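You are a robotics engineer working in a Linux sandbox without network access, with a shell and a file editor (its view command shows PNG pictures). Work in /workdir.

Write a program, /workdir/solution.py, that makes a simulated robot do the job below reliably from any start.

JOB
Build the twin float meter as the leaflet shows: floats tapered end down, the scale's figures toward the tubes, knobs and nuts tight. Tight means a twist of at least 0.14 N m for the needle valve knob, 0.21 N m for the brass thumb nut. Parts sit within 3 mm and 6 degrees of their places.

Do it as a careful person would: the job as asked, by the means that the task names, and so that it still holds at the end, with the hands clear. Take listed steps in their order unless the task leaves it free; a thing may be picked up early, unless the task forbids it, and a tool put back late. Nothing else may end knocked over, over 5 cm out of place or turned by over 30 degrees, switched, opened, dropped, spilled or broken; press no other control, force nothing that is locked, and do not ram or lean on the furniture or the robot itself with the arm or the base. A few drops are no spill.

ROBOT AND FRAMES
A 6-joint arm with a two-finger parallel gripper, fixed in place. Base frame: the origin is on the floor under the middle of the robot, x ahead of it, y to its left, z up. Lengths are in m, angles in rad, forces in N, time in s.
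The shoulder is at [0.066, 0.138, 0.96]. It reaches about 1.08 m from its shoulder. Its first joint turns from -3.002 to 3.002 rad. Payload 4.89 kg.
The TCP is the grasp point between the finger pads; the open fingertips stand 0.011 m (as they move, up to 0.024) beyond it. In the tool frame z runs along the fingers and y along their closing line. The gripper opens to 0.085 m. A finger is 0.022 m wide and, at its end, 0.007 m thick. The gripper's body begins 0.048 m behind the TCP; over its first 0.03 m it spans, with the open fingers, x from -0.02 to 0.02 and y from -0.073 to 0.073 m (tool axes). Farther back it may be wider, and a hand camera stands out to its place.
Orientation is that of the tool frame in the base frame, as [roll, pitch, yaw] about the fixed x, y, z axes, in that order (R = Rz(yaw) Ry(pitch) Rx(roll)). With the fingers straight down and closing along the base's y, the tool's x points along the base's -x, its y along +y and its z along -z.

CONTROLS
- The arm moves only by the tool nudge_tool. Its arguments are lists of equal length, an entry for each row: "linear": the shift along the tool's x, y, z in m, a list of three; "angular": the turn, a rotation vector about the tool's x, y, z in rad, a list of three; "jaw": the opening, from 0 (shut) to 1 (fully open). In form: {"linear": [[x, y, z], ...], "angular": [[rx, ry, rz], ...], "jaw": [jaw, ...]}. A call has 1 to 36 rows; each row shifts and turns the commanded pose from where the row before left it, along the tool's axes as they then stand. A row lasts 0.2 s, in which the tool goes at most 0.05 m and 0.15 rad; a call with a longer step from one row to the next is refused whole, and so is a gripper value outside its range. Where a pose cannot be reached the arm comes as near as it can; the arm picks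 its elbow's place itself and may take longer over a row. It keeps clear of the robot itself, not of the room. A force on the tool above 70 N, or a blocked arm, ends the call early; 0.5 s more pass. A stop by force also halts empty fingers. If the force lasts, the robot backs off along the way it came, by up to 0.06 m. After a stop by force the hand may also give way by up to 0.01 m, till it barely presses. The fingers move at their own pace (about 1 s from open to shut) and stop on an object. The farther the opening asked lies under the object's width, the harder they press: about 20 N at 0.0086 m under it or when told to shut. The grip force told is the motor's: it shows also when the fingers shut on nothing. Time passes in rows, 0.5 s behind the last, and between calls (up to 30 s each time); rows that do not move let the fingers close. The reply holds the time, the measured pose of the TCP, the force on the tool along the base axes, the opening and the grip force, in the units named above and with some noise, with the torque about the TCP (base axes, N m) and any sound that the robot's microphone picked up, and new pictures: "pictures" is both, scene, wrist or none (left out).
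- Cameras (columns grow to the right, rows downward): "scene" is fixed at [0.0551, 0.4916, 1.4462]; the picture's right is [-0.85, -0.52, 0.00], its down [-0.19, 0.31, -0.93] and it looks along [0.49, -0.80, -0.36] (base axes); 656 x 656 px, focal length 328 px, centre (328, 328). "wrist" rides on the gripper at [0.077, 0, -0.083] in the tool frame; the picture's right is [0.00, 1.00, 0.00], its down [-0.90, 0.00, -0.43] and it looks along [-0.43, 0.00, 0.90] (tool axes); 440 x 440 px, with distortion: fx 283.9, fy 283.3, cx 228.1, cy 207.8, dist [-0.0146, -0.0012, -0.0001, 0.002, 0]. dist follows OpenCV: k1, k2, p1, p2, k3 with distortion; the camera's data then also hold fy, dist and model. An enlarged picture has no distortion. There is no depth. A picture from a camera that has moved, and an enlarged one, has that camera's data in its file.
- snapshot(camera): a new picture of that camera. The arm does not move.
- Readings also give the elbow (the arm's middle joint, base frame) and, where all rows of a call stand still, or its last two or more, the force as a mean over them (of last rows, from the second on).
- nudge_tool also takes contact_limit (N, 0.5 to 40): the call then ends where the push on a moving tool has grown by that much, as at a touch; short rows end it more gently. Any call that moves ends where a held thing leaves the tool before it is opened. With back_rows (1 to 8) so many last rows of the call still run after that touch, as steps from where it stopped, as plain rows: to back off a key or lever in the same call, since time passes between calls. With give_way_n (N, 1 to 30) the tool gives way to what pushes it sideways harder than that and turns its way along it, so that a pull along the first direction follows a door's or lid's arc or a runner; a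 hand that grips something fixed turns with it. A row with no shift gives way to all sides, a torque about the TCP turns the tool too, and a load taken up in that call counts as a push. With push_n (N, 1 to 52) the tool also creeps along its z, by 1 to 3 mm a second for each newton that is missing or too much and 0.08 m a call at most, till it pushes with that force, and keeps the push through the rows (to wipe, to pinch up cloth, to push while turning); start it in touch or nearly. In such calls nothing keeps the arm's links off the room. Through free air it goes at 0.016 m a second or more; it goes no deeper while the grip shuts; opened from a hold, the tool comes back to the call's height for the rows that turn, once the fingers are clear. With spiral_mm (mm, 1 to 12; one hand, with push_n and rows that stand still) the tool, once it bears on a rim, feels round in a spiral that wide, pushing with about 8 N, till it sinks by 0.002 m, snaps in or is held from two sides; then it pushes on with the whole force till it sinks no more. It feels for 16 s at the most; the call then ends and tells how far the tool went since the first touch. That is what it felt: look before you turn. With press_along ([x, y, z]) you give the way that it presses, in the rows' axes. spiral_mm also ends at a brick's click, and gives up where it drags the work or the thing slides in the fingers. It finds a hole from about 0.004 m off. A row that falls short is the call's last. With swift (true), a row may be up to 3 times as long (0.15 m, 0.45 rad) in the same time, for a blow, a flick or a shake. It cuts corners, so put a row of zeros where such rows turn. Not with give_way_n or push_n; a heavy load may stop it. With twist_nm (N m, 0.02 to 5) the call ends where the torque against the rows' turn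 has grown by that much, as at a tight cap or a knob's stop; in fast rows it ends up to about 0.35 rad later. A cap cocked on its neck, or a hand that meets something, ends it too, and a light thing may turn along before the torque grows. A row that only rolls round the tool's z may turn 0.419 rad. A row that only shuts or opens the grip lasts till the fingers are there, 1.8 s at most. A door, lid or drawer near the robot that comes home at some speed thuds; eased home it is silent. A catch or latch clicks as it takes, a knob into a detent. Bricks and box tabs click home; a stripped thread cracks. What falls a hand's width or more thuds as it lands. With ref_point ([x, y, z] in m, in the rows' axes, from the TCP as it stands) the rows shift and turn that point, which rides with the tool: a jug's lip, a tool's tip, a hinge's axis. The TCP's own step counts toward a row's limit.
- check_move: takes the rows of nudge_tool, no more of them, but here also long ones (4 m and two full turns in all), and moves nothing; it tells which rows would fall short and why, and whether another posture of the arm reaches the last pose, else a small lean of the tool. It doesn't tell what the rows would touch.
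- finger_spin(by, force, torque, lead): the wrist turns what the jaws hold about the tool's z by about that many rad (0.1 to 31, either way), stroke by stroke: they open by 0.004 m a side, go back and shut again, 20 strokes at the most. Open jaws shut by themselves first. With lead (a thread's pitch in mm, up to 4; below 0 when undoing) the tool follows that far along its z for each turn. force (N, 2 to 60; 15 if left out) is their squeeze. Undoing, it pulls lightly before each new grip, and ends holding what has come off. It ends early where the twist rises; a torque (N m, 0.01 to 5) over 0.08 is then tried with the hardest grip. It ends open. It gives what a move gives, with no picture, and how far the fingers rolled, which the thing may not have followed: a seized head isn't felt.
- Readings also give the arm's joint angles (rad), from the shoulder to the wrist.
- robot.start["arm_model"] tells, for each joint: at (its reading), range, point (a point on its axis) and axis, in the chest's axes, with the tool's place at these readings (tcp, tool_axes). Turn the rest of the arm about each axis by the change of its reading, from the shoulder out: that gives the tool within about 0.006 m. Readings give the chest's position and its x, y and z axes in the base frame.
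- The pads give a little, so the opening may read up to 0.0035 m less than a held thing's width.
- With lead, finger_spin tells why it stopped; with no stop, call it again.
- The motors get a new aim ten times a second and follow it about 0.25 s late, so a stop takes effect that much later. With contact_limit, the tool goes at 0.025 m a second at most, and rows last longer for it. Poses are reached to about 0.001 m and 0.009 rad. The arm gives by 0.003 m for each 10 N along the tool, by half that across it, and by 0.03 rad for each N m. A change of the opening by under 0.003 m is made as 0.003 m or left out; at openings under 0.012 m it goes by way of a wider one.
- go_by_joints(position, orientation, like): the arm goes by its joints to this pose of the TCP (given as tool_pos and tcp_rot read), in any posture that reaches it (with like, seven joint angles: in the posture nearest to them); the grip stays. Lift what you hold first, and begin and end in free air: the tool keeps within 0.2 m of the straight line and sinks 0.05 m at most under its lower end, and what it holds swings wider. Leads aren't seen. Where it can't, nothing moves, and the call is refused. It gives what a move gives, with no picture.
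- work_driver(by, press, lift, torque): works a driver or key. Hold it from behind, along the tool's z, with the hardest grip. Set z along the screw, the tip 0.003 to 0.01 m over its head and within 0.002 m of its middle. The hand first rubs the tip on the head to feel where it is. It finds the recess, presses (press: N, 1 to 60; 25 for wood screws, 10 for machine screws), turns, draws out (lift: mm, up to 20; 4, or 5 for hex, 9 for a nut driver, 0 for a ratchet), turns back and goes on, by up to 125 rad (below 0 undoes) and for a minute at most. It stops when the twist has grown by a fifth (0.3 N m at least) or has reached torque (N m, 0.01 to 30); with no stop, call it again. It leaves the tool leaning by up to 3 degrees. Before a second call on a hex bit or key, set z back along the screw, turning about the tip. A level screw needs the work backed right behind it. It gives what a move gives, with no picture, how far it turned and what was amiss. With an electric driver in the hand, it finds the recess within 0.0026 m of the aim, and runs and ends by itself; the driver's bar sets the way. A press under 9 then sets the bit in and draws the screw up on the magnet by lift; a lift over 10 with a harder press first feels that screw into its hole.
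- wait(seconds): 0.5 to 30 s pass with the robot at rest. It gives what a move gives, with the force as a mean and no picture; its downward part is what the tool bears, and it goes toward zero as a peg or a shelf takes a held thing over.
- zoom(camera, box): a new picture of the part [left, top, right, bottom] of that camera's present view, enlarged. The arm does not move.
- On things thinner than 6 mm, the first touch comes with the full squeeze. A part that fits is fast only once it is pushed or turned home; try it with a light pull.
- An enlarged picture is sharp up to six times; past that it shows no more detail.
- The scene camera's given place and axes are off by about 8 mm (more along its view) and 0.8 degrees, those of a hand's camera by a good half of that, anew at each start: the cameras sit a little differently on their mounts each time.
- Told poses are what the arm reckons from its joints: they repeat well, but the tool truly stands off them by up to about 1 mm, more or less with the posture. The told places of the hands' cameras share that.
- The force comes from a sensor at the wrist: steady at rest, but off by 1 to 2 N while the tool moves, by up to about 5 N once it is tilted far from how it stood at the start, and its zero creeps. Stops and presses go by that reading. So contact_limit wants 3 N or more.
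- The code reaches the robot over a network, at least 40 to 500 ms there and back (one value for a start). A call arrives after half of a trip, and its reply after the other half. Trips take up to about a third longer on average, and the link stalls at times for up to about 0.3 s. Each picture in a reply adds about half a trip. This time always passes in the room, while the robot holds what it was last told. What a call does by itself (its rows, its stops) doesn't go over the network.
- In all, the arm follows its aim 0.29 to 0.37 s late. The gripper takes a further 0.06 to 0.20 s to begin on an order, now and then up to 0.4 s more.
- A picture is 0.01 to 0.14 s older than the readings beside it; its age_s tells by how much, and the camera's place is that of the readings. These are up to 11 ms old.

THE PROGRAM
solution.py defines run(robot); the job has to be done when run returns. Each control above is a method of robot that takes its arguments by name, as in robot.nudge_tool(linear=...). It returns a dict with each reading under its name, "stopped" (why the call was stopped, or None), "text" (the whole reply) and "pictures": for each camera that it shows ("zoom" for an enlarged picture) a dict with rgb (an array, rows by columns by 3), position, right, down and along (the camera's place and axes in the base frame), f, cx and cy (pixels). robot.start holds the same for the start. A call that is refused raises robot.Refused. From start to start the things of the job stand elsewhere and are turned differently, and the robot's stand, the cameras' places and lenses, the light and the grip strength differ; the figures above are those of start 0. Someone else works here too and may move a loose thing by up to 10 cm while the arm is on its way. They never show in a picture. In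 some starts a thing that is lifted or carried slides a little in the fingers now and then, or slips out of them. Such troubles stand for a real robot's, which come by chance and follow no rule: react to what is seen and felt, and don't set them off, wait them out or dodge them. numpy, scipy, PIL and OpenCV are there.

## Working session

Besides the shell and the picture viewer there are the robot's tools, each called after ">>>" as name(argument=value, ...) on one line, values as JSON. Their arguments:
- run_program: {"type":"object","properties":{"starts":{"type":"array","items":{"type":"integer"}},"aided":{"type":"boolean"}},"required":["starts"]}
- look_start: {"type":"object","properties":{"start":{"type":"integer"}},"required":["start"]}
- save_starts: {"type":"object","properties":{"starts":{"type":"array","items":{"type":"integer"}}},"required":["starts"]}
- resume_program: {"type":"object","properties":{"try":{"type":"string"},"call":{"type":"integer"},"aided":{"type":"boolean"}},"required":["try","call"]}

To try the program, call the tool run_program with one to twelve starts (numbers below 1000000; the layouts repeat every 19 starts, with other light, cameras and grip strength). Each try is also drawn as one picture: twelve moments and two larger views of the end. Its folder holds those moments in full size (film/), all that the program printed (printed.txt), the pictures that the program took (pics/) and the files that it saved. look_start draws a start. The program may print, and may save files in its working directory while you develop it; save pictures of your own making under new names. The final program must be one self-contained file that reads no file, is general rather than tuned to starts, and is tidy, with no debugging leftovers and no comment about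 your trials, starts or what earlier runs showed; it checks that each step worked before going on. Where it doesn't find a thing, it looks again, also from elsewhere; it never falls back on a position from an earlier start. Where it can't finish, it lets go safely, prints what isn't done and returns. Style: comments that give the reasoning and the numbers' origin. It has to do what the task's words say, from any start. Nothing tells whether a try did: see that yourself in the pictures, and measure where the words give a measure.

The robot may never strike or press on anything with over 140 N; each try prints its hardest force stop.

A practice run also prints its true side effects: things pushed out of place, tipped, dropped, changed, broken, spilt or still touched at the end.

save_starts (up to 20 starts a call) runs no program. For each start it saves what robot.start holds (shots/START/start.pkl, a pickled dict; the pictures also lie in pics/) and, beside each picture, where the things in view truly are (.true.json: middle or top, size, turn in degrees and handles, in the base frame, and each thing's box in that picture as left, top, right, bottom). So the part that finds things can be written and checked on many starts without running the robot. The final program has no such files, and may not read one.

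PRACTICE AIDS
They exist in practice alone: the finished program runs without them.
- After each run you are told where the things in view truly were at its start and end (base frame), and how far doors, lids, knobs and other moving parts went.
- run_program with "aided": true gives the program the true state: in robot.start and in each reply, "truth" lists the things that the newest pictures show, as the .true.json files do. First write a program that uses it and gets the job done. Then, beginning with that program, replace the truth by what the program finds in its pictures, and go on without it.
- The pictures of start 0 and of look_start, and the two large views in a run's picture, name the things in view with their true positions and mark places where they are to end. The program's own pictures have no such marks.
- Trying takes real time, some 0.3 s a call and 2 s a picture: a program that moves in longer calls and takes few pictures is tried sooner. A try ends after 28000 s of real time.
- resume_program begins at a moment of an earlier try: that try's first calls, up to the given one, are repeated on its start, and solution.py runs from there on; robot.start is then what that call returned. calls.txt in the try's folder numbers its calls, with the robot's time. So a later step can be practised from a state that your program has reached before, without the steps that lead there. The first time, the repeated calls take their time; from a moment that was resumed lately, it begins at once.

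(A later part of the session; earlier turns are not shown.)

```bash
cd /workdir && cat dev/p60_grips.py dev/p70_eyes.py
```

```text
# --------------------------------------------------------------------- grips

class Grip:
    """How the tool sits on a part (`tool`, in the part's frame), but for its azimuth round the axis."""

    def __init__(self, kind, tool):
        self.kind, self.tool = kind, tool
        self.turns = azimuth_turns(kind)
        # The pads are 22 mm wide and 38 mm long; a margin of 1 mm allows for a miss.
        x, _, z = tool.local(np.outer(np.arange(*kind.band, 0.5 * MM) + 0.25 * MM, EZ)).T
        depth = fingertip(kind.width) - z
        on_pad = (np.abs(x) < 10 * MM) & (depth > 0) & (depth < 36 * MM)
        self.bearing = 0.5 * MM * on_pad.sum()
        self.cost = np.inf
        if on_pad.any():
            # A good grip bears on a good length of the part, well within the pads' edges.
            ample = min(0.75 * np.ptp(kind.band), max(0.28 * kind.band[1], 10 * MM))
            inside = np.minimum(11 * MM - np.abs(x), depth)[on_pad].max()
            self.cost = (3 * max(1 - self.bearing / ample, 0) ** 2 + 3 * max(1 - inside / (7 * MM), 0) ** 2
                         + 0.4 * (x[on_pad].mean() / (8 * MM)) ** 2 + 0.1 * angle(tool.axis, -EZ))
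            # Held low down, a plate leaves the hand little room over a slot.
            self.cost += kind.plate * max(85 * MM - tool.p[2], 0) / (40 * MM)

    def clear_of_palm(self):
        balls = gripper_balls(round(self.kind.width / MM))
        body = balls[balls[:, 3] > MM]
        return (self.kind.shape.solids[0].distance(self.tool(body[:, :3])) > body[:, 3]).all()

    def spread(self, balls, part_pose):
        """Where balls that ride with the tool are, for each azimuth."""
        centres = self.tool(balls[:, :3]) @ (part_pose.R @ self.turns).transpose(0, 2, 1) + part_pose.p
        return np.dstack([centres, np.tile(balls[:, 3], (len(self.turns), 1))])

    def slants(self, part_pose):
        """How far the tool leans off the vertical, for each azimuth."""
        return np.arccos(np.clip(-(self.turns @ self.tool.axis) @ part_pose.R[2], -1, 1))


@functools.lru_cache(None)
def azimuth_turns(kind):
    return np.array([turn((azimuth - kind.azimuths[0]) * EZ) for azimuth in kind.azimuths])


@functools.lru_cache(None)
def grips_of(kind):
    """All grips that bear on 4 mm of the part or more. The fingers close square to its axis, and
    lean about that closing line; a spot near the part's top lies some depth behind their tips."""
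    top = max(kind.band.mean(), kind.band[1] - 14 * MM)
    spots = [(top, lean) for lean in range(-170, 181, 10)]
    # A plate that lies may have its top in a corner.
    spots += [(height * MM, s * lean) for height in (70, 50, 25) for lean in range(60, 121, 10) for s in (-1, 1)] * kind.plate
    grips = []
    for height, lean in spots:
        R = turn(kind.azimuths[0] * EZ) @ np.diag([1, -1, -1]) @ turn(np.radians(lean) * EY)
        for depth, aside in itertools.product((-2, -0.5, 0.4, 1, 2.5, 4, 5.5, 7, 9, 13), (0, -4, 4, -7, 7)):
            grips.append(Grip(kind, Pose(height * EZ - R @ [aside * MM, 0, fingertip(kind.width) - depth * MM], R)))
    return [grip for grip in grips if grip.bearing >= 4 * MM]


@functools.lru_cache(None)
def swept_balls(open_mm, shut_mm):
    """The open hand, and its pads where they end up: they reach farther as they close."""
    shut = gripper_balls(shut_mm)
    return np.r_[gripper_balls(open_mm), shut[shut[:, 3] == 0][::3]]


class Stance:
    """The tool at a part, with the opening that the fingers have while they are off it."""

    def __init__(self, cost=np.inf, pose=None, gap=None):
        self.cost, self.pose, self.gap = cost, pose, gap


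STANDOFF = 40 * MM
STEEPEST = 1.75  # the tool leans at most a little beyond the level


def best_stance(world, grip, part_pose, obstacles, allowed=True, limit=np.inf):
    """The cheapest way to have a grip on a part at a pose, if one costs less than the limit."""
    best, linkage = Stance(limit), world.arm.linkage
    width, slants = round(grip.kind.width / MM), grip.slants(part_pose)
    for room, price in ((11, 0.0), (6, 0.5)):
        gap = min(width + room, 85)
        balls = swept_balls(gap, width)
        fixed = np.where(allowed & (slants < STEEPEST), price + 2 * slants ** 2, np.inf)
        if fixed.min() >= best.cost:
            break
        # A few of the balls give a bound that rules out most azimuths quickly.
        bounds = fixed + obstacles.crowding(grip.spread(balls[::11], part_pose))
        for k in np.argsort(bounds):
            if bounds[k] >= best.cost:
                break
            pose = part_pose @ Pose(R=grip.turns[k]) @ grip.tool
            posture = linkage.solve(pose)
            if posture is None or linkage.solve(pose.shifted(STANDOFF * EZ)) is None:
                continue
            # With the last joint near its middle, the camera is on the robot's side.
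            strain = 0.06 * posture[0][5] ** 2 + 1.5 * sum(
                np.linalg.norm(pose.p - other.p) < 0.02 and np.trace(pose.R.T @ other.R) > 2.8 for other in world.failed)
            if bounds[k] + strain < best.cost:
                cost = fixed[k] + strain + obstacles.crowding(np.r_[placed(balls, pose), posture[1]])
                if cost < best.cost:
                    best = Stance(cost, pose, gap * MM)
    return best if best.pose is not None else Stance()


class Move:
    """A way to take a part from where it is to a goal: the stance for taking it, and the cost of it all."""

    def __init__(self, cost=np.inf, start=None, take=None, grip=None):
        self.cost, self.start, self.take, self.grip = cost, start, take, grip


def plan_move(world, part, goal, limit=np.inf):
    """The cheapest move of a part to a pose, if one costs less than the limit."""
    kind, obstacles, best = part.kind, world.obstacles(part), Move()
    tips = np.array([(x, s * (kind.width / 2 + y), fingertip(kind.width), 0)
                     for x in (-11 * MM, 0, 11 * MM) for y in (0, 10 * MM) for s in (-1, 1)])
    starts = [part.pose] + [part.pose.turned(np.pi * part.pose.R[:, 0], part.middle)] * kind.mirrored
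    # A plate keeps its face to the front: then the hand's azimuth is the same at both ends.
    choices = np.eye(2, dtype=bool) if kind.plate else [True]
    for start in sorted(starts, key=lambda pose: angle(pose.axis, goal.axis)):
        grips = [g for g in grips_of(kind) if max(g.slants(start).min(), g.slants(goal).min()) < STEEPEST
                 and g.cost + 2 * g.slants(start).min() ** 2 + 2 * g.slants(goal).min() ** 2 < limit]
        if not grips:
            continue
        # The fingertips alone tell what each grip costs at the least, so few have to be tried in full.
        taking, leaving = ((2 * np.array([g.slants(pose) for g in grips]) ** 2
                            + obstacles.crowding(np.array([g.spread(tips, pose) for g in grips]))).min(1)
                           for pose in (start, goal))
        bounds = taking + leaving + [g.cost for g in grips]
        for k in np.argsort(bounds):
            grip = grips[k]
            if bounds[k] >= limit:
                break
            for allowed in choices if grip.clear_of_palm else ():
                take = best_stance(world, grip, start, obstacles, allowed, limit - grip.cost - leaving[k])
                if take.pose is not None:
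                    leave = best_stance(world, grip, goal, obstacles, allowed, limit - grip.cost - take.cost)
                    if leave.pose is not None:
                        best = Move(grip.cost + take.cost + leave.cost, start, take, grip)
                        limit = 0.9 * best.cost - 0.05
    return best


def plan_shove(world, part, margin):
    """The tool's poses before and after the push with the shut fingertips that frees a part best, or None."""
    others, itself, hand = world.obstacles(part), Obstacles([part], 0), gripper_balls(0)
    cells = part.pose(part.balls()[:, :3])
    points = np.r_[part.pose(part.kind.hull), cells[part.distance(cells) < 0]]
    low, high = points[:, 2].min(), points[:, 2].max()

    def gaps(shift):
        return others.gaps(np.c_[points + shift + 1.5 * MM * EZ, np.zeros(len(points))])

    def slides(shift):
        # A round part may roll on, so it is never pushed toward an edge nearby.
        return gaps(shift).min() > -MM and margin(part.middle + shift) > min(margin(part.middle), 0.1)

    shifts = []
    for azimuth in ROUND[::2]:
        shifts += list(itertools.takewhile(slides, np.outer(np.arange(5, 46, 5) * MM, heading(azimuth))))[2::3]
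    axes = [-EZ] + [turn(0.5 * heading(azimuth)) @ -EZ for azimuth in ROUND[::6]]
    for shift in sorted(shifts, key=lambda shift: np.exp(-gaps(shift) / (10 * MM)).sum()):
        # The shut fingers reach 7 to 13 mm to each side.
        way = unit(shift)
        behind = part.middle - (((part.middle - points) @ way).max() + 15 * MM) * way
        for axis, height, roll in itertools.product(axes, (low + 1.5 * MM, (low + high) / 2), (0, 0.8, -0.8, 1.6, -1.6)):
            start = world.arm.linkage.rolled(behind - fingertip(0) * axis, axis, roll)
            start = start.shifted((height - start(hand[:, :3])[:, 2].min()) * EZ)
            poses = [start.shifted(t * (shift + 5 * MM * way)) for t in np.linspace(0, 1, 8)]
            if itself.clearance(placed(hand, start)) > MM and all(world.clearance(p, hand, others) > MM for p in poses):
                return start, poses[-1]
    return None


# ------------------------------------------------------------------- looking

class Eyes:
    """Takes the wrist camera to where it sees a thing, and fits the thing to what it shows."""

    def __init__(self, world):
        self.world, self.arm, self.mount = world, world.arm, Mount()
        self.lens = View(world.robot.start["pictures"]["wrist"], self.mount)
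        self.seat = self.arm.pose.inverse() @ self.lens.told

    def camera_at(self, pose):
        return pose @ self.seat @ self.mount.error

    def zoom(self, target, span):
        """An enlarged picture, about a span (m) wide at the target, from where the arm stands."""
        q = self.camera_at(self.arm.pose).local(target)
        side = self.lens.side
        # Beyond six times an enlargement shows no more.
        half = int(np.clip(self.lens.f * span / 2 / q[2], side / 12, side / 2 - 1))
        column, row = np.clip(self.lens.centre + self.lens.f * q[:2] / q[2], half, side - half).astype(int).tolist()
        reply = self.world.robot.zoom(camera="wrist", box=[column - half, row - half, column + half, row + half])
        view = View(reply["pictures"]["zoom"], self.mount)
        view.note_hand(placed(gripper_balls(round(self.arm.gap / MM)), self.arm.pose))
        return view

    def gaze(self, target, azimuth, slant, distance):
        """The tool's pose at which the camera looks at the target from an azimuth, a slant off the vertical."""
        back = np.sin(slant) * heading(azimuth) + np.cos(slant) * EZ
        right = -heading(azimuth + np.pi / 2)
        return Pose(target + distance * back, np.c_[right, np.cross(-back, right), -back]) @ self.seat.inverse()

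    def face(self, target, azimuth, slant, distance):
        """Faces a target from the given side, or from the nearest one that the arm can get to and that has a free view."""
        # Open fingers leave the widest view.
        gap = FULL_GAP if self.world.held is None else None
        balls, obstacles = gripper_balls(round(gap / MM)) if gap else self.world.moving_balls(), self.world.obstacles()
        others = [thing for thing in self.world.standing() if thing.distance(target) > 6 * MM]
        changes = sorted(itertools.product(np.arange(-2.4, 2.5, 0.3), (0, -0.2, 0.2), (0, 0.04, 0.08, -0.06, 0.14, -0.12)),
                         key=lambda c: abs(c[0]) + 2 * abs(c[1]) + 6 * abs(c[2]))
        for aside, flatter, farther in changes:
            pose = self.gaze(target, azimuth + aside, slant + flatter, distance + farther)
            if self.world.clearance(pose, balls, obstacles) > 20 * MM and in_sight(target, self.camera_at(pose).p, others):
                with contextlib.suppress(NoWay):
                    return self.world.travel(pose, gap)
        raise NoWay("no place to look from")

    def look(self, target, span, azimuth, slant, distance):
        self.face(target, azimuth, slant, distance)
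        return self.zoom(target, span)
```

```bash
cd /workdir && cat dev/p80_finder.py; sed -n '/596  283/,/650  302/p' runs/022_start126/log.txt | cut -c1-200 | head -30; grep -n -B6 -A3 "SHORT" runs/022_start114/log.txt | cut -c1-220 | head -60
```

```text
# --------------------------------------------------------- finding the parts

# Till they are found, the things on the bench are taken to fill these boxes: the tallest loose
# part stands 108 mm high, the base's rods 184 mm and the leaflet, behind them, 270 mm.
UNSEEN_FIXTURES = Thing("fixtures", Shape([Box((-700, 700), (-400, 400), (0, 200)),
                                           Box((-700, 700), (50, 400), (0, 280))], [], opaque=[]))
UNSEEN_PARTS = Thing("loose parts", Shape([Box((-600, 600), (-320, 400), (0, 112))], [], opaque=[]))

# Places (m, in the base's frame) that are looked at from two sides each, and those sides' azimuths.
SURVEYS = ((((-0.33, -0.04), (0, -0.04), (0.33, -0.04)), (0.65, -0.65)),
           (((0.42, -0.12), (0.14, -0.14), (-0.14, -0.14), (-0.42, -0.12), (-0.36, 0.16), (0, 0.06), (0.36, 0.16)),
            (1.2, -1.2)))

# The paints in the order in which they are looked for, the doubtful ones last, and the quality from
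# which a finding is beyond doubt. Right ones reach 1.3 to 1.9, but only about 1 for glass.
SURE = {WHITE: 1.15, BLUE: 1.3, GREEN: 1.3, ORANGE: 1.3, YELLOW: 1.3, BRASS: 1.3, RED: 1.25, GLASS: 0.95, BLACK: 1.12}
DOUBT = 0.3  # a finding so far under that still counts if there is no better one
# In the meter other parts hide much of a part, so less is asked: least of the scale behind the
# tubes, most of the guard and the head, which are in full view.
IN_PLACE = {paint: {WHITE: 0.35, BLUE: 0.65}.get(paint, 0.5) * sure for paint, sure in SURE.items()}


class Finder:
    def __init__(self, world):
        self.world, self.eyes = world, Eyes(world)
        self.bench, self.outline = None, None

    @property
    def front(self):
        return self.bench.yaw - np.pi / 2

    def find_fixtures(self):
        """Finds the base, and calibrates the camera on it; then the leaflet, the trays and the parts."""
        world, eyes = self.world, self.eyes
        self.bench = UNSEEN_FIXTURES.pose = find_bench(world.robot.start["pictures"]["scene"])
        world.things = [UNSEEN_FIXTURES]
        for aside in (0, 0.4, -0.4):
            overview = eyes.look(self.bench((0, -0.05, 0)), 2, self.front + aside, 0.25, 0.62)
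            fit = spot_base(overview, self.bench, 0.25, 0.5)
            if fit.support > 0.35:
                break
        else:
            raise Trouble("the meter's base wasn't found")
        self.bench = UNSEEN_PARTS.pose = world.base.pose = level_pose((*fit.pose.p[:2], BENCH_HEIGHT), fit.pose.yaw)
        leaflet = Thing("leaflet", LEAFLET, spot_leaflet(overview, self.bench), LEAFLET_COATS)
        world.things = [UNSEEN_PARTS, leaflet]
        self.calibrate()
        self.bench, world.attitude = world.base.pose, world.base.pose.R
        leaflet.pose = spot_leaflet(overview, self.bench)

        views = self.survey(*SURVEYS[0])
        self.outline = bench_outline([overview] + views)
        tube_tray, frame_tray = (Thing("tray", fit.shape, fit.pose) for fit in spot_trays(overview, views, self.bench))
        world.things = [leaflet, tube_tray, frame_tray]
        balance(eyes.mount, views, [tube_tray, frame_tray])
        say('balance', eyes.mount.gain.round(2), round(eyes.mount.vividness, 2))  #D
        world.holders = [Seat([kind], at_mm(x, y, TRAY_FLOOR), tube_tray, 12)
                         for kind, (x, y, _) in zip((WIDE_TUBE, NARROW_TUBE), TUBE_HOLDERS)]
        world.holders += [Seat([SCALE, GUARD], at_mm(0, y, TRAY_FLOOR), frame_tray, 16) for y in (SCALE_HOLDER, GUARD_HOLDER)]
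        # A scale that has fallen may be stood in the guard's slot, which is still free then, to be taken anew.
        world.holders.append(Seat([SCALE], at_mm(0, FRONT_SLOT, 24), world.base, 16))
        with self.wary():
            self.sort_out(views)

    def calibrate(self):
        """Looks at the base from far, near and all round: only so do a shift and a turn of the camera differ."""
        world, eyes, fits = self.world, self.eyes, []
        middle = world.base.pose((0, -0.008, 0.04))
        for aside, slant, distance in ((0, 0.25, 0.6), (1.4, 0.54, 0.34), (0, 0.69, 0.34), (-1.4, 0.54, 0.34),
                                       (-0.3, 0.3, 0.3), (0.7, 0.14, 0.34), (-0.7, 0.5, 0.45)):
            fit = spot_base(eyes.look(middle, 0.19, self.front + aside, slant, distance), world.base.pose, 0.04, 0.12)
            say("calib", round(fit.support, 2), mm(fit.pose.p - world.base.pose.p))  #D
            if fit.support > 0.45:
                fits.append(fit)
            if len(fits) == 5:
                break
        if len(fits) < 3:
            raise Trouble("the meter's base wasn't seen well enough")
        world.base.pose = calibrate(eyes.mount, fits)
        say("mount", mm(eyes.mount.error.p), np.degrees(turn_vector(eyes.mount.error.R)).round(2), eyes.mount.gain.round(2))  #D

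    @contextlib.contextmanager
    def wary(self):
        """While a part is missing it may stand anywhere, so the hand keeps above all of them."""
        self.world.things.append(UNSEEN_PARTS)
        try:
            yield
        finally:
            self.world.things.remove(UNSEEN_PARTS)

    def survey(self, places, asides):
        """Four enlarged pictures from each standpoint: the smallest part needs about 2 pixels a mm."""
        views = []
        for k, (x, y) in enumerate(places):
            for aside in asides[::(-1) ** k]:
                try:
                    self.eyes.face(self.bench((x, y, 0)), self.front + aside, 0.55, 0.5)
                except NoWay:
                    continue
                camera = self.eyes.camera_at(self.world.arm.pose)
                views += [self.eyes.zoom(camera((right, down, 0.5)), 0.25) for right in (-0.11, 0.11) for down in (-0.125, 0.085)]
        return views

    def missing(self, paint):
        return [part for part in self.world.parts if part.pose is None and part.kind.paint is paint]

    def sort_out(self, views):
        """Finds the missing parts that some views of the bench hint at."""
        for paint, sure in SURE.items():
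            doubtful = []
            for place in self.likely_places(views, paint):
                finding = self.inspect(paint, place)
                if finding is not None and finding.quality > sure:
                    self.accept(finding)
                elif finding is not None:
                    doubtful.append(finding)
            for finding in sorted(doubtful, key=lambda f: -f.quality):
                if any(part.kind is finding.kind for part in self.missing(paint)) and self.is_new(finding.middle):
                    self.accept(finding)

    def loose_kinds(self, paint):
        return list(dict.fromkeys(p.kind for p in self.world.parts if p.on_base is None and p.kind.paint is paint))

    def is_new(self, place):
        return all(np.linalg.norm(part.middle - place) > 10 * MM for part in self.world.parts if part.pose is not None)

    def likely_places(self, views, paint):
        """Yields places worth a close look, the likeliest first, for as long as a part of the paint is missing."""
        plan, tried = Plan(self.bench((0, 0.05, 0)), 0.6, 3 * MM), []
        on_bench = np.zeros(plan.places.shape[:2], np.uint8)
        cv2.fillConvexPoly(on_bench, np.rint((self.outline - plan.corner) / plan.cell).astype(np.int32), 1)
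        # The guard's band may jut out over the edge by half the guard's length.
        on_bench = cv2.dilate(on_bench, np.ones((35, 35) if paint is BLUE else (5, 5)))
        # A part's middle is about 10 mm up, or 50 mm if it is tall or has fallen on the base.
        for height in (50, 10) if paint in (GLASS, WHITE) else (10, 50):
            if not self.missing(paint):
                return
            evidence, kinds = Evidence(views, self.world.standing()), [part.kind for part in self.missing(paint)]
            places = evidence.spots(paint, plan, BENCH_HEIGHT + height * MM, on_bench)
            if SCALE in kinds:
                # Upright it may show no white, but its red mark, which is then about twice as high as its middle.
                places += [place - height * MM * EZ for place in evidence.spots(RED, plan, BENCH_HEIGHT + 2 * height * MM, on_bench, 3)]
            places += [seat.pose(kind.shape.middle) for seat in self.world.holders for kind in set(kinds) if kind in seat.kinds]
            guesses = [recognise(self.world, evidence, kind, place, False) for place in places for kind in set(kinds)]
            guesses = sorted((g for g in guesses if self.is_credible(g, 0.45)), key=lambda g: -g.quality)
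            say("guesses", kinds[0].name, height, [(round(g.quality, 2), self.bench.local(g.middle).round(3).tolist()) for g in guesses[:5]])  #D
            looks = len(kinds) + 2
            for guess in guesses:
                if looks and self.missing(paint) and self.is_new(guess.middle) and all(
                        np.linalg.norm(guess.middle - place) > 15 * MM for place in tried):
                    looks -= 1
                    tried.append(guess.middle)
                    yield guess.middle

    def inspect(self, paint, place, again=True):
        """The loose part of a paint that close looks at a place show, if any."""
        kinds, views, best = self.loose_kinds(paint), [], None
        span = max(kind.shape.size for kind in kinds) + 0.035
        # Starting on the side where the hand is saves a swing.
        side = np.sign(self.bench.local(self.eyes.camera_at(self.world.arm.pose).p - place + self.bench.p)[0]) or 1
        for aside, slant in ((0.7, 0.55), (-0.7, 0.42), (0, 0.72)):
            try:
                views.append(self.eyes.look(place, span, self.front + side * aside, slant, 0.3))
            except NoWay:
                continue
            if len(views) > 1:
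                evidence = Evidence(views, self.world.standing())
                findings = [f for f in (recognise(self.world, evidence, kind, place) for kind in kinds) if f is not None]
                best = max(findings, key=lambda f: f.quality, default=None)
                say("inspect", len(views), [show(f, self.bench) for f in findings])  #D
                keep("inspect", self.world, views=views, kinds=[k.name for k in kinds], place=place)  #D
                if not self.is_credible(best, SURE[paint] - 2 * DOUBT):
                    break
                if again and np.linalg.norm(best.middle - place) > 20 * MM:
                    # The pictures' edges may have cut it off.
                    return self.inspect(paint, best.middle, False)
                if best.quality > SURE[paint] + 0.1:
                    break
                place = best.middle
        # Colour without edges is only a patch of the same paint.
        return best if self.is_credible(best, SURE[paint] - DOUBT) and best.support > 0.17 else None

    def margin(self, place):
        """How far a place is within the bench's edge."""
        return cv2.pointPolygonTest(self.outline, tuple(place[:2]), True)

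    def is_credible(self, finding, quality):
        return finding is not None and finding.quality > quality and self.margin(finding.middle) > -5 * MM

    def accept(self, finding):
        """Gives the pose to a missing part of its kind; with none missing, someone has moved a known one."""
        parts = [part for part in self.world.parts if part.kind is finding.kind and part.on_base is None]
        min(parts, key=lambda p: 0 if p.pose is None else np.linalg.norm(p.middle - finding.middle)).pose = finding.pose

    def find(self, part, last_seen=None):
        """Looks for a part where it was last seen, then all over the bench, from ever more sides."""
        with self.wary():
            finding = None if last_seen is None else self.inspect(part.kind.paint, last_seen)
            if finding is not None and finding.quality > SURE[part.kind.paint] - DOUBT / 2:
                self.accept(finding)
            for places, asides in SURVEYS:
                if part.pose is None:
                    self.sort_out(self.survey(places, asides))

    def check_base(self):
        """Corrects the base's pose by a picture from where the hand is. False if that doesn't show it there."""
        world = self.world
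        view = self.eyes.zoom(world.base.pose((0, -0.01, 0.04)), 0.2)
        keep("base", world, views=[view])  #D
        others = [(part.shape, part.pose) for part in world.parts if part.on_base is not None or part is world.held]
        # A right fit finds 0.5 to 0.9 of the edges; one that is off along a side still finds up to 0.4.
        for search, enough in ((3, 0.5), (12, 0.42)):
            fit = Fit([view], BASE, world.base.pose, (search / 2, 2, 1.5, 1, 1, 0.8), LEVEL, others, search)
            say("base", mm(fit.pose.p - world.base.pose.p), round(np.degrees(fit.pose.yaw - world.base.pose.yaw), 2), round(fit.support, 2), fit.points)  #D
            if fit.support > enough:
                world.move_base(fit.pose)
                return True
        return False

    def mounted_pose(self, views, part, poses):
        """The pose near one of some poses in the meter at which the views show a part, if they do."""
        if not views:
            return None
        eye, middle = np.mean([view.camera.p for view in views], 0), poses[0](part.shape.middle)
        known = []
        for thing in self.world.standing(part):
            # Only what is opaque and nearer hides the part's paint.
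            hides = isinstance(thing, Part) and thing.kind.coats[0].paint not in (GLASS, PANE) and (
                np.linalg.norm(thing.middle - eye) < np.linalg.norm(middle - eye))
            known.append(Thing(thing.name, thing.shape, thing.pose, thing.coats if hides else ()))
        evidence = Evidence(views, known)
        if part.kind.plate:
            poses = [pose for upright in poses for pose in leaning(upright)]
        best = max((Finding(evidence, views, part.kind, pose, (5, 5, 0.2, 1e3, 1e3, 1e3), 3) for pose in poses),
                   key=lambda finding: finding.quality)
        say("mounted", len(views), show(best, self.world.base.pose), mm(best.pose.p - poses[0].p))  #D
        return best.pose if best.quality > IN_PLACE[part.kind.paint] else None

    def find_base(self):
        """Looks for the base from high above: someone may have moved it."""
        world = self.world
        for aside in (0, 0.8, -0.8):
            self.eyes.face(world.base.pose.p, self.front + aside, 0.2, 0.46)
            if self.check_base():
                return
            before, fit = world.base.pose, spot_base(self.eyes.zoom(world.base.pose.p, 0.42), world.base.pose, 0.12, 0.8)
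            world.move_base(level_pose((*fit.pose.p[:2], BENCH_HEIGHT), fit.pose.yaw))
            if self.check_base():
                return
            world.move_base(before)
        raise Trouble("the meter's base wasn't found again")

    def free_spot(self, part):
        """The roomiest place on the bare bench before the base, where a part can be stood or laid."""
        places = self.bench([(x, y, 0) for x in np.arange(-0.2, 0.21, 0.02) for y in np.arange(-0.22, -0.11, 0.015)])
        things = self.world.standing(part)
        # Low things such as a tray's rim hinder the hand less than tall ones.
        room = np.min([np.maximum(solid.distance(thing.pose.local(places + 2 * MM * EZ)), 0)
                       * (1.6 if solid.high[2] < 13 * MM else 1) for thing in things for solid in thing.shape.solids], 0)
        return places[np.minimum(room, [self.margin(place) for place in places]).argmax()]
   596  283 touch down False [0.2, 0.4, -3.2] 2.1 [-0.2  0.4  0.8]
   599  285 shut 80.0 37.3 [-0.9  1.1 -0.2]
   602  286 TROUBLE there is no room to put it down []
   614  289   lower False 13.5 [-0.5  0.3  0.1] [-0.06 -0.08  0.  ] [0.0, 0.0, 0.0]
   615  290   lower False 13.5 [-0.4  1.   0.5] [-0.16 -0.08  0.01] [0.0, 0.0, 0.0]
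   626  296 inspect 2 ['splash guard q1.22 c0.92 s0.00 e0.30 n221 at [41.0, -213.0, 2.0] tilt 90', 'head block q0.01 c0.00 s0.00 e0.03 n19 at [41.0, -322.0, 8.0] tilt 0']
   640  300 inspect 2 ['splash guard q1.33 c0.93 s0.00 e0.40 n221 at [41.0, -213.0, 2.0] tilt 90', 'head block q0.01 c0.00 s0.00 e0.07 n16 at [41.0, -323.0, 8.0] tilt 0']
   650  302 inspect 3 ['splash guard q1.36 c0.94 s0.01 e0.44 n319 at [41.0, -213.0, 2.0] tilt 90', 'head block q0.00 c0.00 s0.00 e0.00 n1 at [38.0, -94.0, 61.0] tilt 57']
76-   407  165 inspect 2 ['scale plate q1.73 c1.00 s0.00 e0.74 n169 at [154.0, 30.0, 17.0] tilt 99']
77-   407  165 FOUND ([154.0, 30.0, 17.0], 99) true [([153.0, 30.0, 18.0], 98)]
78-   407  165 plan 3 9.48 grip [0.0, 12.7, 74.6] 70 slant 29
79-   435  168 hover scale plate q1.91 c0.99 s0.00 e0.92 n57 at [153.0, 30.0, 17.0] tilt 99 [0.3, 0.6, -0.0]
80-   441  171 touch down True [0.5, 0.3, -3.4] 1.6 [ 1.2 -0.8  2.4]
81-   445  173 shut 80.2 31.5 [ 0.2 -0.7 -0.2]
82:   459  176 SHORT [-0.0, -0.1, 35.5] [ 0. -0.  0.] clock: 459.2
83-tool_pos: [0.4318, -0.3982, 0.8754]
84-tcp_rot: [3.133, 1.224, 2.349]
85-wrist_force: [0.3, -1.7, -1.1]
--
87-finger_gap: 0.0802
88-grip_force: 31.7
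89-joint angles: [-1.281, 0.812, 0.0, 2.48, 4.472, 1.107, -0.178]
90-elbow: [0.1549, -0.2931, 1.2531]
91-out of reach, approached a
92-   459  176 TROUBLE the arm was stopped on its way: it fell short of its aim []
93:   462  178 SHORT [-0.0, 0.1, 35.7] [ 0. -0.  0.] clock: 462.4
94-tool_pos: [0.4318, -0.398, 0.8756]
95-tcp_rot: [3.133, 1.225, 2.349]
96-wrist_force: [0.5, -1.6, -1.5]
97-ft_torque: [-0.01, -0.1, 0.06]
98-finger_gap: 0.0802
99-grip_force: 31.6
100-joint angles: [-1.281, 0.81, 0.0, 2.48, 4.472, 1.105, -0.18]
101-elbow: [0.1549, -0.293, 1.253]
102-out of reach, approached as far
103:   470  179 SHORT [0.0, 0.0, 71.9] [0. 0. 0.] clock: 470.4
104-tool_pos: [0.4318, -0.398, 0.8757]
105-tcp_rot: [3.133, 1.224, 2.349]
106-wrist_force: [0.6, -1.8, -1.5]
--
139-   594  229 inspect 2 ['scale plate q1.62 c0.97 s0.00 e0.65 n217 at [60.0, -116.0, 9.0] tilt 81']
140-   594  229 FOUND ([60.0, -116.0, 9.0], 81) true [([60.0, -116.0, 9.0], 82)]
141-   594  229 plan 2 4.62 grip [0.0, 8.0, 85.5] 70 slant 11
142-   625  231 hover scale plate q1.76 c0.97 s0.00 e0.79 n75 at [60.0, -117.0, 9.0] tilt 81 [-0.5, 0.4, 0.0]
143-   632  234 touch down True [0.3, -0.2, -5.7] 2.0 [-0.5  0.7  1.5]
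144-   636  236 shut 80.2 31.4 [0.2 1.  1.4]
145:   641  238 SHORT [3.7, -3.0, 0.3] [ 0.07  0.04 -0.01] clock: 641.1
146-tool_pos: [0.4393, -0.4048, 0.8519]
147-tcp_rot: [3.086, 1.142, 2.295]
148-wrist_force: [0.2, -2.1, -1.6]
--
150-finger_gap: 0.0802
151-grip_force: 31.6
152-joint angles: [-1.251, 0.812, 0.0, 2.45, 4.362, 1.15, -0.18]
153-elbow: [0.164, -0.2911, 1.2531]
154-out of reach, approached as f
155-   641  238 TROUBLE the arm was stopped on its way: it fell short of its aim []
156:   644  240 SHORT [0.9, -1.2, 15.1] [ 0.03  0.01 -0.  ] clock: 644.4
157-tool_pos: [0.4365, -0.403, 0.8661]
158-tcp_rot: [3.119, 1.194, 2.33]
159-wrist_force: [0.0, -1.2, -1.8]
160-ft_torque: [-0.05, -0.16, 0.08]
161-finger_gap: 0.0802
162-grip_force: 31.4
163-joint angles: [-1.265, 0.812, 0.0, 2.461, 4.424, 1.129, -0.18]
164-elbow: [0.1601, -0.2919, 1.252]
165-out of reach, approached as 
166:   652  241 SHORT [-0.1, 0.2, 69.8] [0. 0. 0.] clock: 652.3
```

```bash
cd /workdir && head -c 1500 runs/022_start114/calls.txt; echo; grep -E "^(17[4-9]) " runs/022_start114/calls.txt | cut -c1-600; grep -h -A9 "SHORT" runs/0{1[5-9],2*}_start*/log.txt | grep -E "joint angles|^out of|^stopped" | sort | uniq -c | sort -rn | head -50; cat dev/x_dbg.py
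```

```text
1 3.0 s nudge_tool
2 3.1 s zoom
3 5.5 s nudge_tool
4 5.6 s zoom
5 9.6 s nudge_tool
6 9.7 s zoom
7 13.7 s nudge_tool
8 13.8 s zoom
9 17.9 s nudge_tool
10 18.1 s zoom
11 21.6 s nudge_tool
12 21.7 s zoom
13 24.9 s nudge_tool
14 25.0 s zoom
15 25.2 s zoom
16 25.3 s zoom
17 25.4 s zoom
18 29.2 s nudge_tool
19 29.3 s zoom
20 29.5 s zoom
21 29.6 s zoom
22 29.8 s zoom
23 32.8 s nudge_tool
24 32.9 s zoom
25 33.0 s zoom
26 33.1 s zoom
27 33.3 s zoom
28 37.3 s nudge_tool
29 37.4 s zoom
30 37.5 s zoom
31 37.7 s zoom
32 37.9 s zoom
33 40.8 s nudge_tool
34 41.0 s zoom
35 41.1 s zoom
36 41.2 s zoom
37 41.4 s zoom
38 45.2 s nudge_tool
39 45.3 s zoom
40 45.5 s zoom
41 45.6 s zoom
42 45.7 s zoom
43 64.3 s nudge_tool
44 64.4 s zoom
45 68.0 s nudge_tool
46 68.1 s zoom
47 81.0 s nudge_tool
48 81.1 s zoom
49 84.7 s nudge_tool
50 84.8 s zoom
51 92.9 s nudge_tool
52 93.0 s zoom
53 96.7 s nudge_tool
54 96.8 s zoom
55 109.4 s nudge_tool
56 109.5 s zoom
57 113.0 s nudge_tool
58 113.1 s zoom
59 120.4 s nudge_tool
60 120.5 s zoom
61 124.1 s nudge_tool
62 124.2 s zoom
63 134.8 s nudge_tool
64 134.9 s zoom
65 138.7 s nudge_tool
66 138.8 s zoom
67 145.2 s nudge_tool
68 145.3 s zoom
69 148.9 s nudge_tool
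70 149.0 s zoom
71 159.5 s nudge_tool
72 159.6 s zoom
73 163.2 s nudge_tool
74 163.3 s zoom
75 166.4 s nudge_tool
76 166.7 s zoom
77 170.2 s nudge_tool
78 170.3 s zoom
79 178.0 s nudge_tool
80 178.1 s zoom
81 181.7 s nudge_tool
82 181.8 s zoom
83 187.7 s nudge_tool
84 187.8 s zoom
85 191.4 s nudge_tool
86 19
174 447.3 s nudge_tool
175 455.2 s nudge_tool
176 459.2 s nudge_tool
177 461.3 s nudge_tool
178 462.4 s nudge_tool
179 470.4 s nudge_tool
      2 out of reach, approached as far
      2 out of reach, approached as fa
      2 out of reach, approached as 
      2 out of reach, approached as
      2 out of reach, approached a
      2 out of reach, approache
      2 joint angles: [-1.264, 0.815, 0.0, 2.461, 4.424, 1.131, -0.18]
      2 joint angles: [-1.262, 0.815, 0.0, 2.456, 4.414, 1.131, -0.178]
      2 joint angles: [-1.192, 0.799, 0.0, 2.471, 4.62, 1.175, -0.087]
      2 joint angles: [-1.155, 0.798, 0.0, 2.473, 4.278, 1.257, 2.892]
      1 out of reach, approached as f
      1 out of reach, approached 
      1 joint angles: [-1.389, 1.189, 0.0, 0.033, 1.4, 1.532, -0.206]
      1 joint angles: [-1.281, 0.812, 0.0, 2.48, 4.472, 1.107, -0.178]
      1 joint angles: [-1.281, 0.81, 0.0, 2.48, 4.472, 1.107, -0.18]
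      1 joint angles: [-1.281, 0.81, 0.0, 2.48, 4.472, 1.105, -0.18]
      1 joint angles: [-1.265, 0.812, 0.0, 2.461, 4.424, 1.129, -0.18]
      1 joint angles: [-1.262, 0.808, 0.0, 2.457, 4.409, 1.131, -0.178]
      1 joint angles: [-1.251, 0.812, 0.0, 2.45, 4.362, 1.15, -0.18]
      1 joint angles: [-1.25, 0.813, 0.0, 2.449, 4.356, 1.154, -0.18]
      1 joint angles: [-1.196, 0.803, 0.0, 2.466, 4.646, 1.168, -0.073]
      1 joint angles: [-1.192, 0.796, 0.0, 2.473, 4.616, 1.173, -0.087]
      1 joint angles: [-1.164, 0.635, 0.0, 1.44, 2.241, 1.497, -0.363]
      1 joint angles: [-1.154, 0.799, 0.0, 2.473, 4.28, 1.257, 2.894]
      1 joint angles: [-1.154, 0.539, 0.0, 1.852, 2.391, 1.569, 2.295]
      1 joint angles: [-1.152, 0.798, 0.0, 2.473, 4.246, 1.262, 2.71]
      1 joint angles: [-1.152, 0.595, 0.0, 1.861, 2.459, 1.569, 2.297]
      1 joint angles: [-1.133, 0.585, 0.0, 1.881, 2.468, 1.569, 2.32]
      1 joint angles: [-1.133, 0.532, 0.0, 1.873, 2.405, 1.569, 2.32]
      1 joint angles: [-1.086, 1.004, 0.0, 0.037, 1.129, 1.63, 0.599]
      1 joint angles: [-0.979, 1.223, 0.0, 0.019, 1.084, 1.625, -0.319]
      1 joint angles: [-0.953, 0.284, 0.0, 1.794, 2.077, 1.571, 1.136]
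      1 joint angles: [-0.634, 0.766, 0.0, 1.41, 2.142, 1.548, 0.086]
      1 joint angles: [-0.63, 1.203, 0.0, 0.705, 2.143, 1.114, -0.002]
      1 joint angles: [-0.621, 0.813, 0.0, 1.41, 2.187, 1.55, 0.12]
      1 joint angles: [-0.592, 0.82, 0.0, 1.407, 2.213, 1.553, 0.187]
      1 joint angles: [-0.59, 0.784, 0.0, 1.388, 2.14, 1.564, 0.188]
      1 joint angles: [-0.571, 0.833, 0.0, 1.381, 2.206, 1.567, -2.946]
      1 joint angles: [-0.571, 0.798, 0.0, 1.365, 2.138, 1.571, -2.946]
      1 joint angles: [-0.557, 1.168, 0.0, 0.639, 1.311, 1.461, 0.138]
      1 joint angles: [-0.557, 1.136, 0.0, 0.618, 1.255, 1.468, 0.141]
import pickle, traceback, time
SPY=[None];CAP=[2700]
def say(*a):
    with open('log.txt','a') as f: print(f'{SPY[0].clock:6.0f} {SPY[0].n:4d}' if SPY[0] else '',*a,file=f)
def mm(v): return np.round(np.asarray(v)/MM,1).tolist()
def heard(arm): return [l for l in arm.reply['text'].split('\n') if 'heard' in l]
def show(f,bench): return f"{f.kind.name} q{f.quality:.2f} c{f.cover:.2f} s{f.spill:.2f} e{f.support:.2f} n{f.points} at {np.round(bench.local(f.middle)/MM).tolist()} tilt {np.degrees(angle(f.pose.axis,EZ)):.0f}"
def _pk(x): return ('pose',x.p,x.R) if isinstance(x,Pose) else x
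def keep(tag,world,views=(),**k):
    d=dict(tag=tag,n=SPY[0].n,tool=_pk(world.arm.pose),gap=world.arm.gap,held=world.held and world.held.name,in_hand=_pk(world.in_hand),
      things=[(t.name,'tube' if t.shape is TUBE_TRAY else '',_pk(t.pose),getattr(t,'on_base',None) is not None) for t in [world.base]+world.things+world.parts if t.pose is not None],
      views=[(v.number,_pk(v.told),v.f,v.centre,_pk(v.tool),v.gap) for v in views],mount=views and (_pk(views[0].mount.error),views[0].mount.gain),**{a:_pk(b) for a,b in k.items()})
    with open('events.pkl','ab') as f: pickle.dump(d,f)
class Spy:
    def __init__(s,robot):
        s.r=robot;s.start=robot.start;s.Refused=robot.Refused;s.T={};s.upd(robot.start);s.n=0;s.clock=0;SPY[0]=s
    def upd(s,r):
        for t in r.get('truth',[]) or []:
            for k in list(s.T):
                if k[0]==t['name'] and (np.linalg.norm(np.subtract(k[1],t['centre']))<0.02 or not any(w in k[0] for w in('knob','nut'))): del s.T[k]
            s.T[(t['name'],tuple(t['centre']))]=t
        s.last=r.get('truth') or []
    def __getattr__(s,n):
        def call(**k):
            if s.clock>CAP[0]: raise RuntimeError('time cap')
            r=getattr(s.r,n)(**k);s.n+=1;s.clock=r.get('clock') or s.clock
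            if 'truth' in r: s.upd(r)
            h=[l for l in r['text'].split('\n') if 'heard' in l]
            if h: say('HEARD',h)
            if r.get('stopped') and 'contact_limit' not in k and 'twist_nm' not in k: say('STOPPED',r['stopped'])
            return r
        return call
_zoom=Eyes.zoom
def zoom(self,target,span):
    v=_zoom(self,target,span);v.number=SPY[0].n;v.tool=self.arm.pose;v.gap=self.arm.gap;return v
Eyes.zoom=zoom
_sort=Finder.sort_out
def sort_out(self,views):
    keep('survey',self.world,views=views,bench=self.bench,outline=self.outline);_sort(self,views)
Finder.sort_out=sort_out
def report(job):
    T=list(SPY[0].T.values())
    for p in [job.world.base]+job.world.things+job.world.parts:
        if p.pose is None: say('MISSING',p.name);continue
        c=[t for t in T if p.name in t['name']]
        if c:
            t=min(c,key=lambda t:np.linalg.norm(t['centre']-p.middle));e=(p.middle-t['centre'])[:2 if not isinstance(p,Part) else 3]
            tl=np.degrees(angle(p.pose.axis,EZ))
            say('found',p.name,mm(e),round(tl),t['tilt'],'WRONG' if np.linalg.norm(e)>0.003 or abs(tl-t['tilt'])>9 else '')
def nut_truth(job):
    if not SPY[0].T: return
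    job.finder.eyes.zoom(job.world.base.pose((0,0,0.15)),0.3)
    say('truth',[(t['name'].split()[-1],round(mm(job.world.base.pose.local(t['centre']))[0]),t['foot_top_z'],t['tilt'],t['yaw']) for t in SPY[0].last if any(w in t['name'] for w in('nut','head','stop'))])
def finale(job):
    w=job.world;say('DONE',job.done,'cpu',round(time.process_time()))
    if w.base.pose is not None and w.held is None:
        try:
            for az in (0.5,-0.5): v=job.finder.eyes.look(w.base.pose([0,0,0.1]),0.25,job.finder.front+az,0.9,0.4);keep('final',w,views=[v])
        except Trouble as e: say(e)
        for t in SPY[0].last: say('end',t['name'],mm(w.base.pose.local(t['centre'])),t['foot_top_z'],t['tilt'])
_run=run
def run(robot):
    try: _run(robot)
    except Exception: say(traceback.format_exc());print(traceback.format_exc()[-600:])
```

```bash
cd /workdir && awk '$1>=560 && $1<=760' runs/022_start127/log.txt | grep -v "  lower" | cut -c1-170 | head -70; awk '$1>=370 && $1<=520' runs/022_start127/log.txt | grep -v "  lower" | cut -c1-170 | head -50
```

```text
   568  223 inspect 2 ['scale plate q1.58 c0.98 s0.00 e0.60 n181 at [75.0, -154.0, 2.0] tilt 90']
   580  227 inspect 2 ['scale plate q1.61 c0.98 s0.00 e0.63 n181 at [75.0, -154.0, 2.0] tilt 90']
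   580  227 FOUND ([75.0, -154.0, 2.0], 90) true [([76.0, -155.0, 2.0], 90)]
   580  227 plan 3 10.89 grip [0.0, 13.6, 85.3] 80 slant 10
   595  229 hover scale plate q1.92 c0.98 s0.00 e0.94 n57 at [75.0, -154.0, 2.0] tilt 90 [0.1, 0.2, -0.0]
   601  232 touch down False [0.2, 0.1, -2.5] 2.0 [-0.3 -1.   0.2]
   604  234 shut 79.9 25.2 [-0.2 -0.6 -0.1]
   611  237 inhand 0.51 51 0.88 False [-0.6, -0.7, 0.9] [-0.1  0.  -0.5] gap 79.9
   616  240 base [2.2, -1.7, 0.0] -0.45 0.3 274
   616  240 base [2.0, -1.8, 0.0] 0.05 0.28 274
   620  242 base [-1.6, -0.7, -0.0] -0.13 0.01 341
   620  242 base [-4.5, 3.4, 0.0] -0.28 0.01 341
   620  244 base [1.6, -1.3, 0.0] -0.15 0.05 265
   620  244 base [5.4, -0.5, 0.0] 0.45 0.05 257
   624  246 base [0.5, -1.9, -0.0] -0.11 0.01 333
   624  246 base [0.9, -1.2, 0.0] -1.1 0.01 334
   624  248 base [1.2, 0.5, -0.0] -0.0 0.09 274
   624  248 base [1.7, 1.1, 0.0] 0.37 0.06 272
   629  250 base [-0.3, 0.5, -0.0] -0.05 0.01 335
   629  250 base [1.2, 1.6, -0.0] -0.5 0.01 334
   629  252 base [-1.5, -0.2, -0.0] 0.25 0.03 335
   629  252 base [-8.1, 1.9, -0.0] 1.08 0.06 335
   629  252 TROUBLE the meter's base wasn't found again []
   637  256 inhand 0.7 51 0.97 False [-1.1, 0.8, 6.3] [ 0.  -4.6  0.2] gap 79.9
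   641  259 inhand 0.91 50 0.91 True [-0.1, -0.3, 0.0] [0.  0.1 0. ] gap 79.9
   646  262 feel [0.0, 0.0, 0.0] above 0.1 off [0.3, -0.8, 0.4]
   658  269 inspect 2 ['scale plate q1.59 c0.98 s0.00 e0.61 n181 at [81.0, -159.0, 2.0] tilt 90']
   658  269 FOUND ([81.0, -159.0, 2.0], 90) true [([81.0, -160.0, 2.0], 90)]
   658  269 plan 3 10.89 grip [0.0, 13.6, 85.3] 80 slant 10
   674  271 hover scale plate q1.79 c0.99 s0.00 e0.81 n57 at [80.0, -159.0, 2.0] tilt 90 [0.2, 0.1, -0.0]
   679  274 touch down False [-0.1, -0.0, -2.5] 2.0 [-0.1 -0.7  0.7]
   683  276 shut 79.9 25.9 [0.1 0.  2.7]
   688  280 inhand 0.95 50 0.95 True [0.4, 0.1, -0.0] [-0.   0.1 -0.4] gap 79.9
   692  283 feel [0.0, 0.0, 0.0] above -0.2 off [-0.2, -0.4, -0.2]
   703  289 inspect 2 ['scale plate q1.59 c0.99 s0.00 e0.61 n181 at [81.0, -160.0, 2.0] tilt 90']
   703  289 FOUND ([81.0, -160.0, 2.0], 90) true [([81.0, -160.0, 2.0], 90)]
   703  289 plan 3 10.89 grip [0.0, 13.6, 85.3] 80 slant 10
   721  291 hover scale plate q1.82 c0.98 s0.00 e0.84 n59 at [80.0, -160.0, 2.0] tilt 90 [0.3, 0.2, -0.0]
   726  294 touch down False [-0.5, 0.1, -2.4] 2.0 [ 0.  -0.7  0.1]
   730  296 shut 79.9 25.6 [ 0.2 -0.4 -0.1]
   737  299 inhand 0.41 50 0.82 False [-0.5, 0.2, 1.2] [-0.3 -0.1 -0.1] gap 79.9
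   743  302 base [1.9, -2.1, 0.0] 0.1 0.31 272
   743  302 base [1.9, -2.0, 0.0] 0.17 0.3 272
   747  304 base [-0.9, -0.5, 0.0] -0.33 0.01 341
   747  304 base [-2.6, -0.4, 0.0] -0.1 0.01 341
   747  306 base [-0.2, -0.6, 0.0] 0.17 0.06 262
   747  306 base [3.9, 1.0, 0.0] -0.55 0.05 254
   750  308 base [-0.5, -0.0, 0.0] 0.03 0.01 335
   750  308 base [-1.0, -0.1, 0.0] 0.07 0.01 335
   750  310 base [1.4, 0.2, -0.0] 0.06 0.07 283
   750  310 base [1.3, 0.2, 0.0] -0.16 0.08 285
   755  312 base [-0.7, -1.3, 0.0] 0.47 0.01 334
   755  312 base [2.3, 0.1, 0.0] 0.09 0.01 334
   755  314 base [0.7, -1.1, 0.0] -0.53 0.06 335
   755  314 base [-11.7, -1.7, 0.0] -0.63 0.07 336
   755  314 TROUBLE the meter's base wasn't found again []
   371  156 inspect 2 ['scale plate q1.81 c1.00 s0.00 e0.81 n177 at [199.0, -41.0, 22.0] tilt 90']
   371  156 FOUND ([199.0, -41.0, 22.0], 90) true [([199.0, -42.0, 22.0], 90)]
   371  156 plan 1 4.27 grip [-0.0, -5.5, 99.8] 50 slant 40
   390  158 hover scale plate q1.27 c0.50 s0.00 e0.77 n77 at [199.0, -40.0, 22.0] tilt 90 [0.3, -0.7, 0.0]
   396  161 touch down True [0.4, -0.3, -4.9] 1.6 [-0.4 -2.2  0.2]
   400  163 shut 79.9 25.7 [ 0.  -1.8  0. ]
   410  167 inhand 0.25 67 0.88 False [-6.1, -0.6, 24.0] [-0.1  8.2 -0.2] gap 79.9
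   414  170 inhand 0.8 93 0.8 True [-0.5, -0.2, -0.0] [ 0.   0.  -0.1] gap 79.9
   427  174 feel [0.0, 0.0, 0.0] above 0.3 off [-0.4, -0.2, 0.3]
   427  174 slot end False [37.0, 0.0, 10.0] [-0.7 -2.7 -0.4]
   429  175 righted False [ 0.  -2.5 -0.3] [ 0.23 -0.04  0.13] [-3.9, -0.2, 9.7]
   432  176 slot above -5.3
   443  180 inhand 0.82 93 0.82 True [0.2, -0.1, 0.0] [ 0. -0. -0.] gap 79.9
   455  184 feel [0.0, 0.0, 0.0] above 0.8 off [-0.4, 0.7, 0.8]
   455  184 slot end False [37.0, 0.0, 10.0] [-0.5 -2.8 -0.4]
   458  185 righted False [-0.6 -2.7 -0.4] [ 0.26 -0.11  0.21] [-3.3, 0.4, 10.5]
   461  186 slot above -4.9
   471  190 inhand 0.83 93 0.83 True [-0.9, -0.1, -0.2] [-0.1 -0.1  0.3] gap 79.9
   484  194 feel [0.0, 0.0, 0.0] above 1.2 off [-1.2, 0.5, 1.2]
   484  194 slot end False [36.9, 0.2, 10.3] [-0.2 -2.4 -0.6]
   486  195 righted False [-0.2 -2.6 -0.7] [ 0.24 -0.1   0.19] [-3.0, 1.5, 10.8]
   490  197 slot above 1.8
   505  203 inspect 2 ['scale plate q1.69 c0.99 s0.00 e0.70 n109 at [275.0, 135.0, 9.0] tilt 97']
   515  207 inspect 2 ['scale plate q1.66 c0.99 s0.00 e0.68 n109 at [276.0, 135.0, 9.0] tilt 97']
   515  207 FOUND ([276.0, 135.0, 9.0], 97) true [([276.0, 134.0, 9.0], 98)]
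   515  207 plan 4 4.72 grip [0.0, 12.0, 57.0] 90 slant 7
```

```bash
cd /workdir && for d in runs/0{1,2}*_start*; do if [ -f $d/log.txt ] && ! grep -q "DROP " $d/log.txt; then awk -v d=$(basename $d) '/=====/{p=$4" "$5" "$6; n++} /TROUBLE/{ $1="";$2="";$3=""; t=t" | "p":"substr($0,1,45)} /DONE/{dn=$4" t="$1} END{print d, "steps",n,"done",dn, t}' $d/log.txt | cut -c1-330; fi; done
```

```text
010_start13 steps  done  
010_start16 steps  done  
010_start18 steps  done  
011_start13 steps 13 done  
011_start16 steps 1 done  
011_start18 steps  done  
012_start16 steps  done  
013_start0 steps 15 done 15 t=870  | brass thumb nut:   it isn't where it was seen []
013_start10 steps 12 done 11 t=922  | narrow float :   the fingers shut to 0 mm []
013_start13 steps 15 done 15 t=1253  | splash guard :   the arm was stopped on its way: stopped in | head block :   it isn't where it was seen [] | brass thumb nut:   it isn't where it was seen [] | brass thumb nut:   it isn't where it was seen []
013_start3 steps 15 done 15 t=1454  | wide float stop:   it slipped out of the fingers [] | scale plate :   it slipped out of the fingers [] | splash guard :   it doesn't go into its place []
014_start0 steps 14 done 13 t=5069  | head block :   it slipped out of the fingers [] | brass thumb nut:   it doesn't get tight [] | brass thumb nut:   it doesn't get tight [] | brass thumb nut:   it doesn't get tight [] | brass thumb nut:   it doesn't get tight [] | brass thumb nut:   it doesn't get tight [] | brass thumb nut: 
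014_start10 steps 15 done 15 t=2154  | brass thumb nut:   it doesn't get tight [] | brass thumb nut:   a stroke was stopped: stopped in row 10: t
014_start2 steps 15 done 15 t=1928  | brass thumb nut:   it isn't seen in its place [] | brass thumb nut:   it isn't seen in its place []
014_start3 steps 11 done 10 t=1821  | wide float :   the arm was stopped on its way: stopped in | wide float :   the fingers met something on the way down  | wide float :   the fingers met something on the way down  | wide float :   the fingers met something on the way down  | wide float :   the fingers met something on the way 
014_start4 steps 11 done 10 t=2089  | narrow tube bush:   the fingers shut to 0 mm []
014_start7 steps 15 done 15 t=1691 
015_start0 steps  done  
016_start0 steps  done  
017_start0 steps 15 done 15 t=1996  | brass thumb nut:   the arm was stopped on its way: stopped in | brass thumb nut:   its twist came to 0.16 N m only | brass thumb nut:   its twist came to 0.18 N m only | brass thumb nut:   its twist came to 0.19 N m only
017_start1 steps 15 done 15 t=2000  | narrow float :   it isn't where it was seen []
017_start10 steps  done  
017_start12 steps  done  
017_start3 steps 11 done 10 t=1753  | narrow sight tube:   the arm was stopped on its way: stopped in | scale plate :   the arm was stopped on its way: stopped in
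017_start4 steps  done  
017_start5 steps 11 done 10 t=1573  | narrow sight tube:   the arm was stopped on its way: stopped in | scale plate :   it isn't seen in its place []
017_start6 steps  done  
017_start8 steps 1 done 0 t=649  | needle valve knob:   it isn't where it was seen [] | needle valve knob:   the fingers shut to 0 mm [] | needle valve knob:   the fingers shut to 0 mm [] | needle valve knob:   the fingers shut to 0 mm [] | needle valve knob:   the fingers shut to 0 mm [] | needle valve knob:   the fingers shut 
017_start9 steps 15 done 15 t=1797 
019_start0 steps 15 done 15 t=2159  | needle valve knob:   the arm was stopped on its way: stopped in | wide tube bush:   the arm was stopped on its way: stopped in | brass thumb nut:   the arm was stopped on its way: stopped in | brass thumb nut:   its twist came to 0.16 N m only | brass thumb nut:   its twist came to 0.20 N m 
019_start10 steps 15 done 15 t=1907 
019_start8 steps 12 done 11 t=2013  | needle valve knob:   the arm was stopped on its way: stopped in | wide tube bush:   the arm was stopped on its way: stopped in | narrow tube bush:   the arm was stopped on its way: stopped in | splash guard :   it doesn't go into its place []
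021_start101 steps 8 done 7 t=1234 
021_start102 steps 15 done 15 t=1962  | narrow float :   the arm was stopped on its way: stopped in | narrow float :   it isn't where it was seen [] | narrow float :   it isn't where it was seen []
021_start107 steps 15 done 15 t=1850 
021_start96 steps 15 done 15 t=2018 
021_start97 steps 15 done 15 t=2117  | narrow float :   it isn't where it was seen [] | narrow float :   it isn't where it was seen [] | narrow float :   it isn't where it was seen [] | narrow float :   it isn't where it was seen [] | narrow float :   it isn't where it was seen [] | narrow float :   it isn't where it was seen []
021_start99 steps 3 done  
022_start118 steps 3 done  
```

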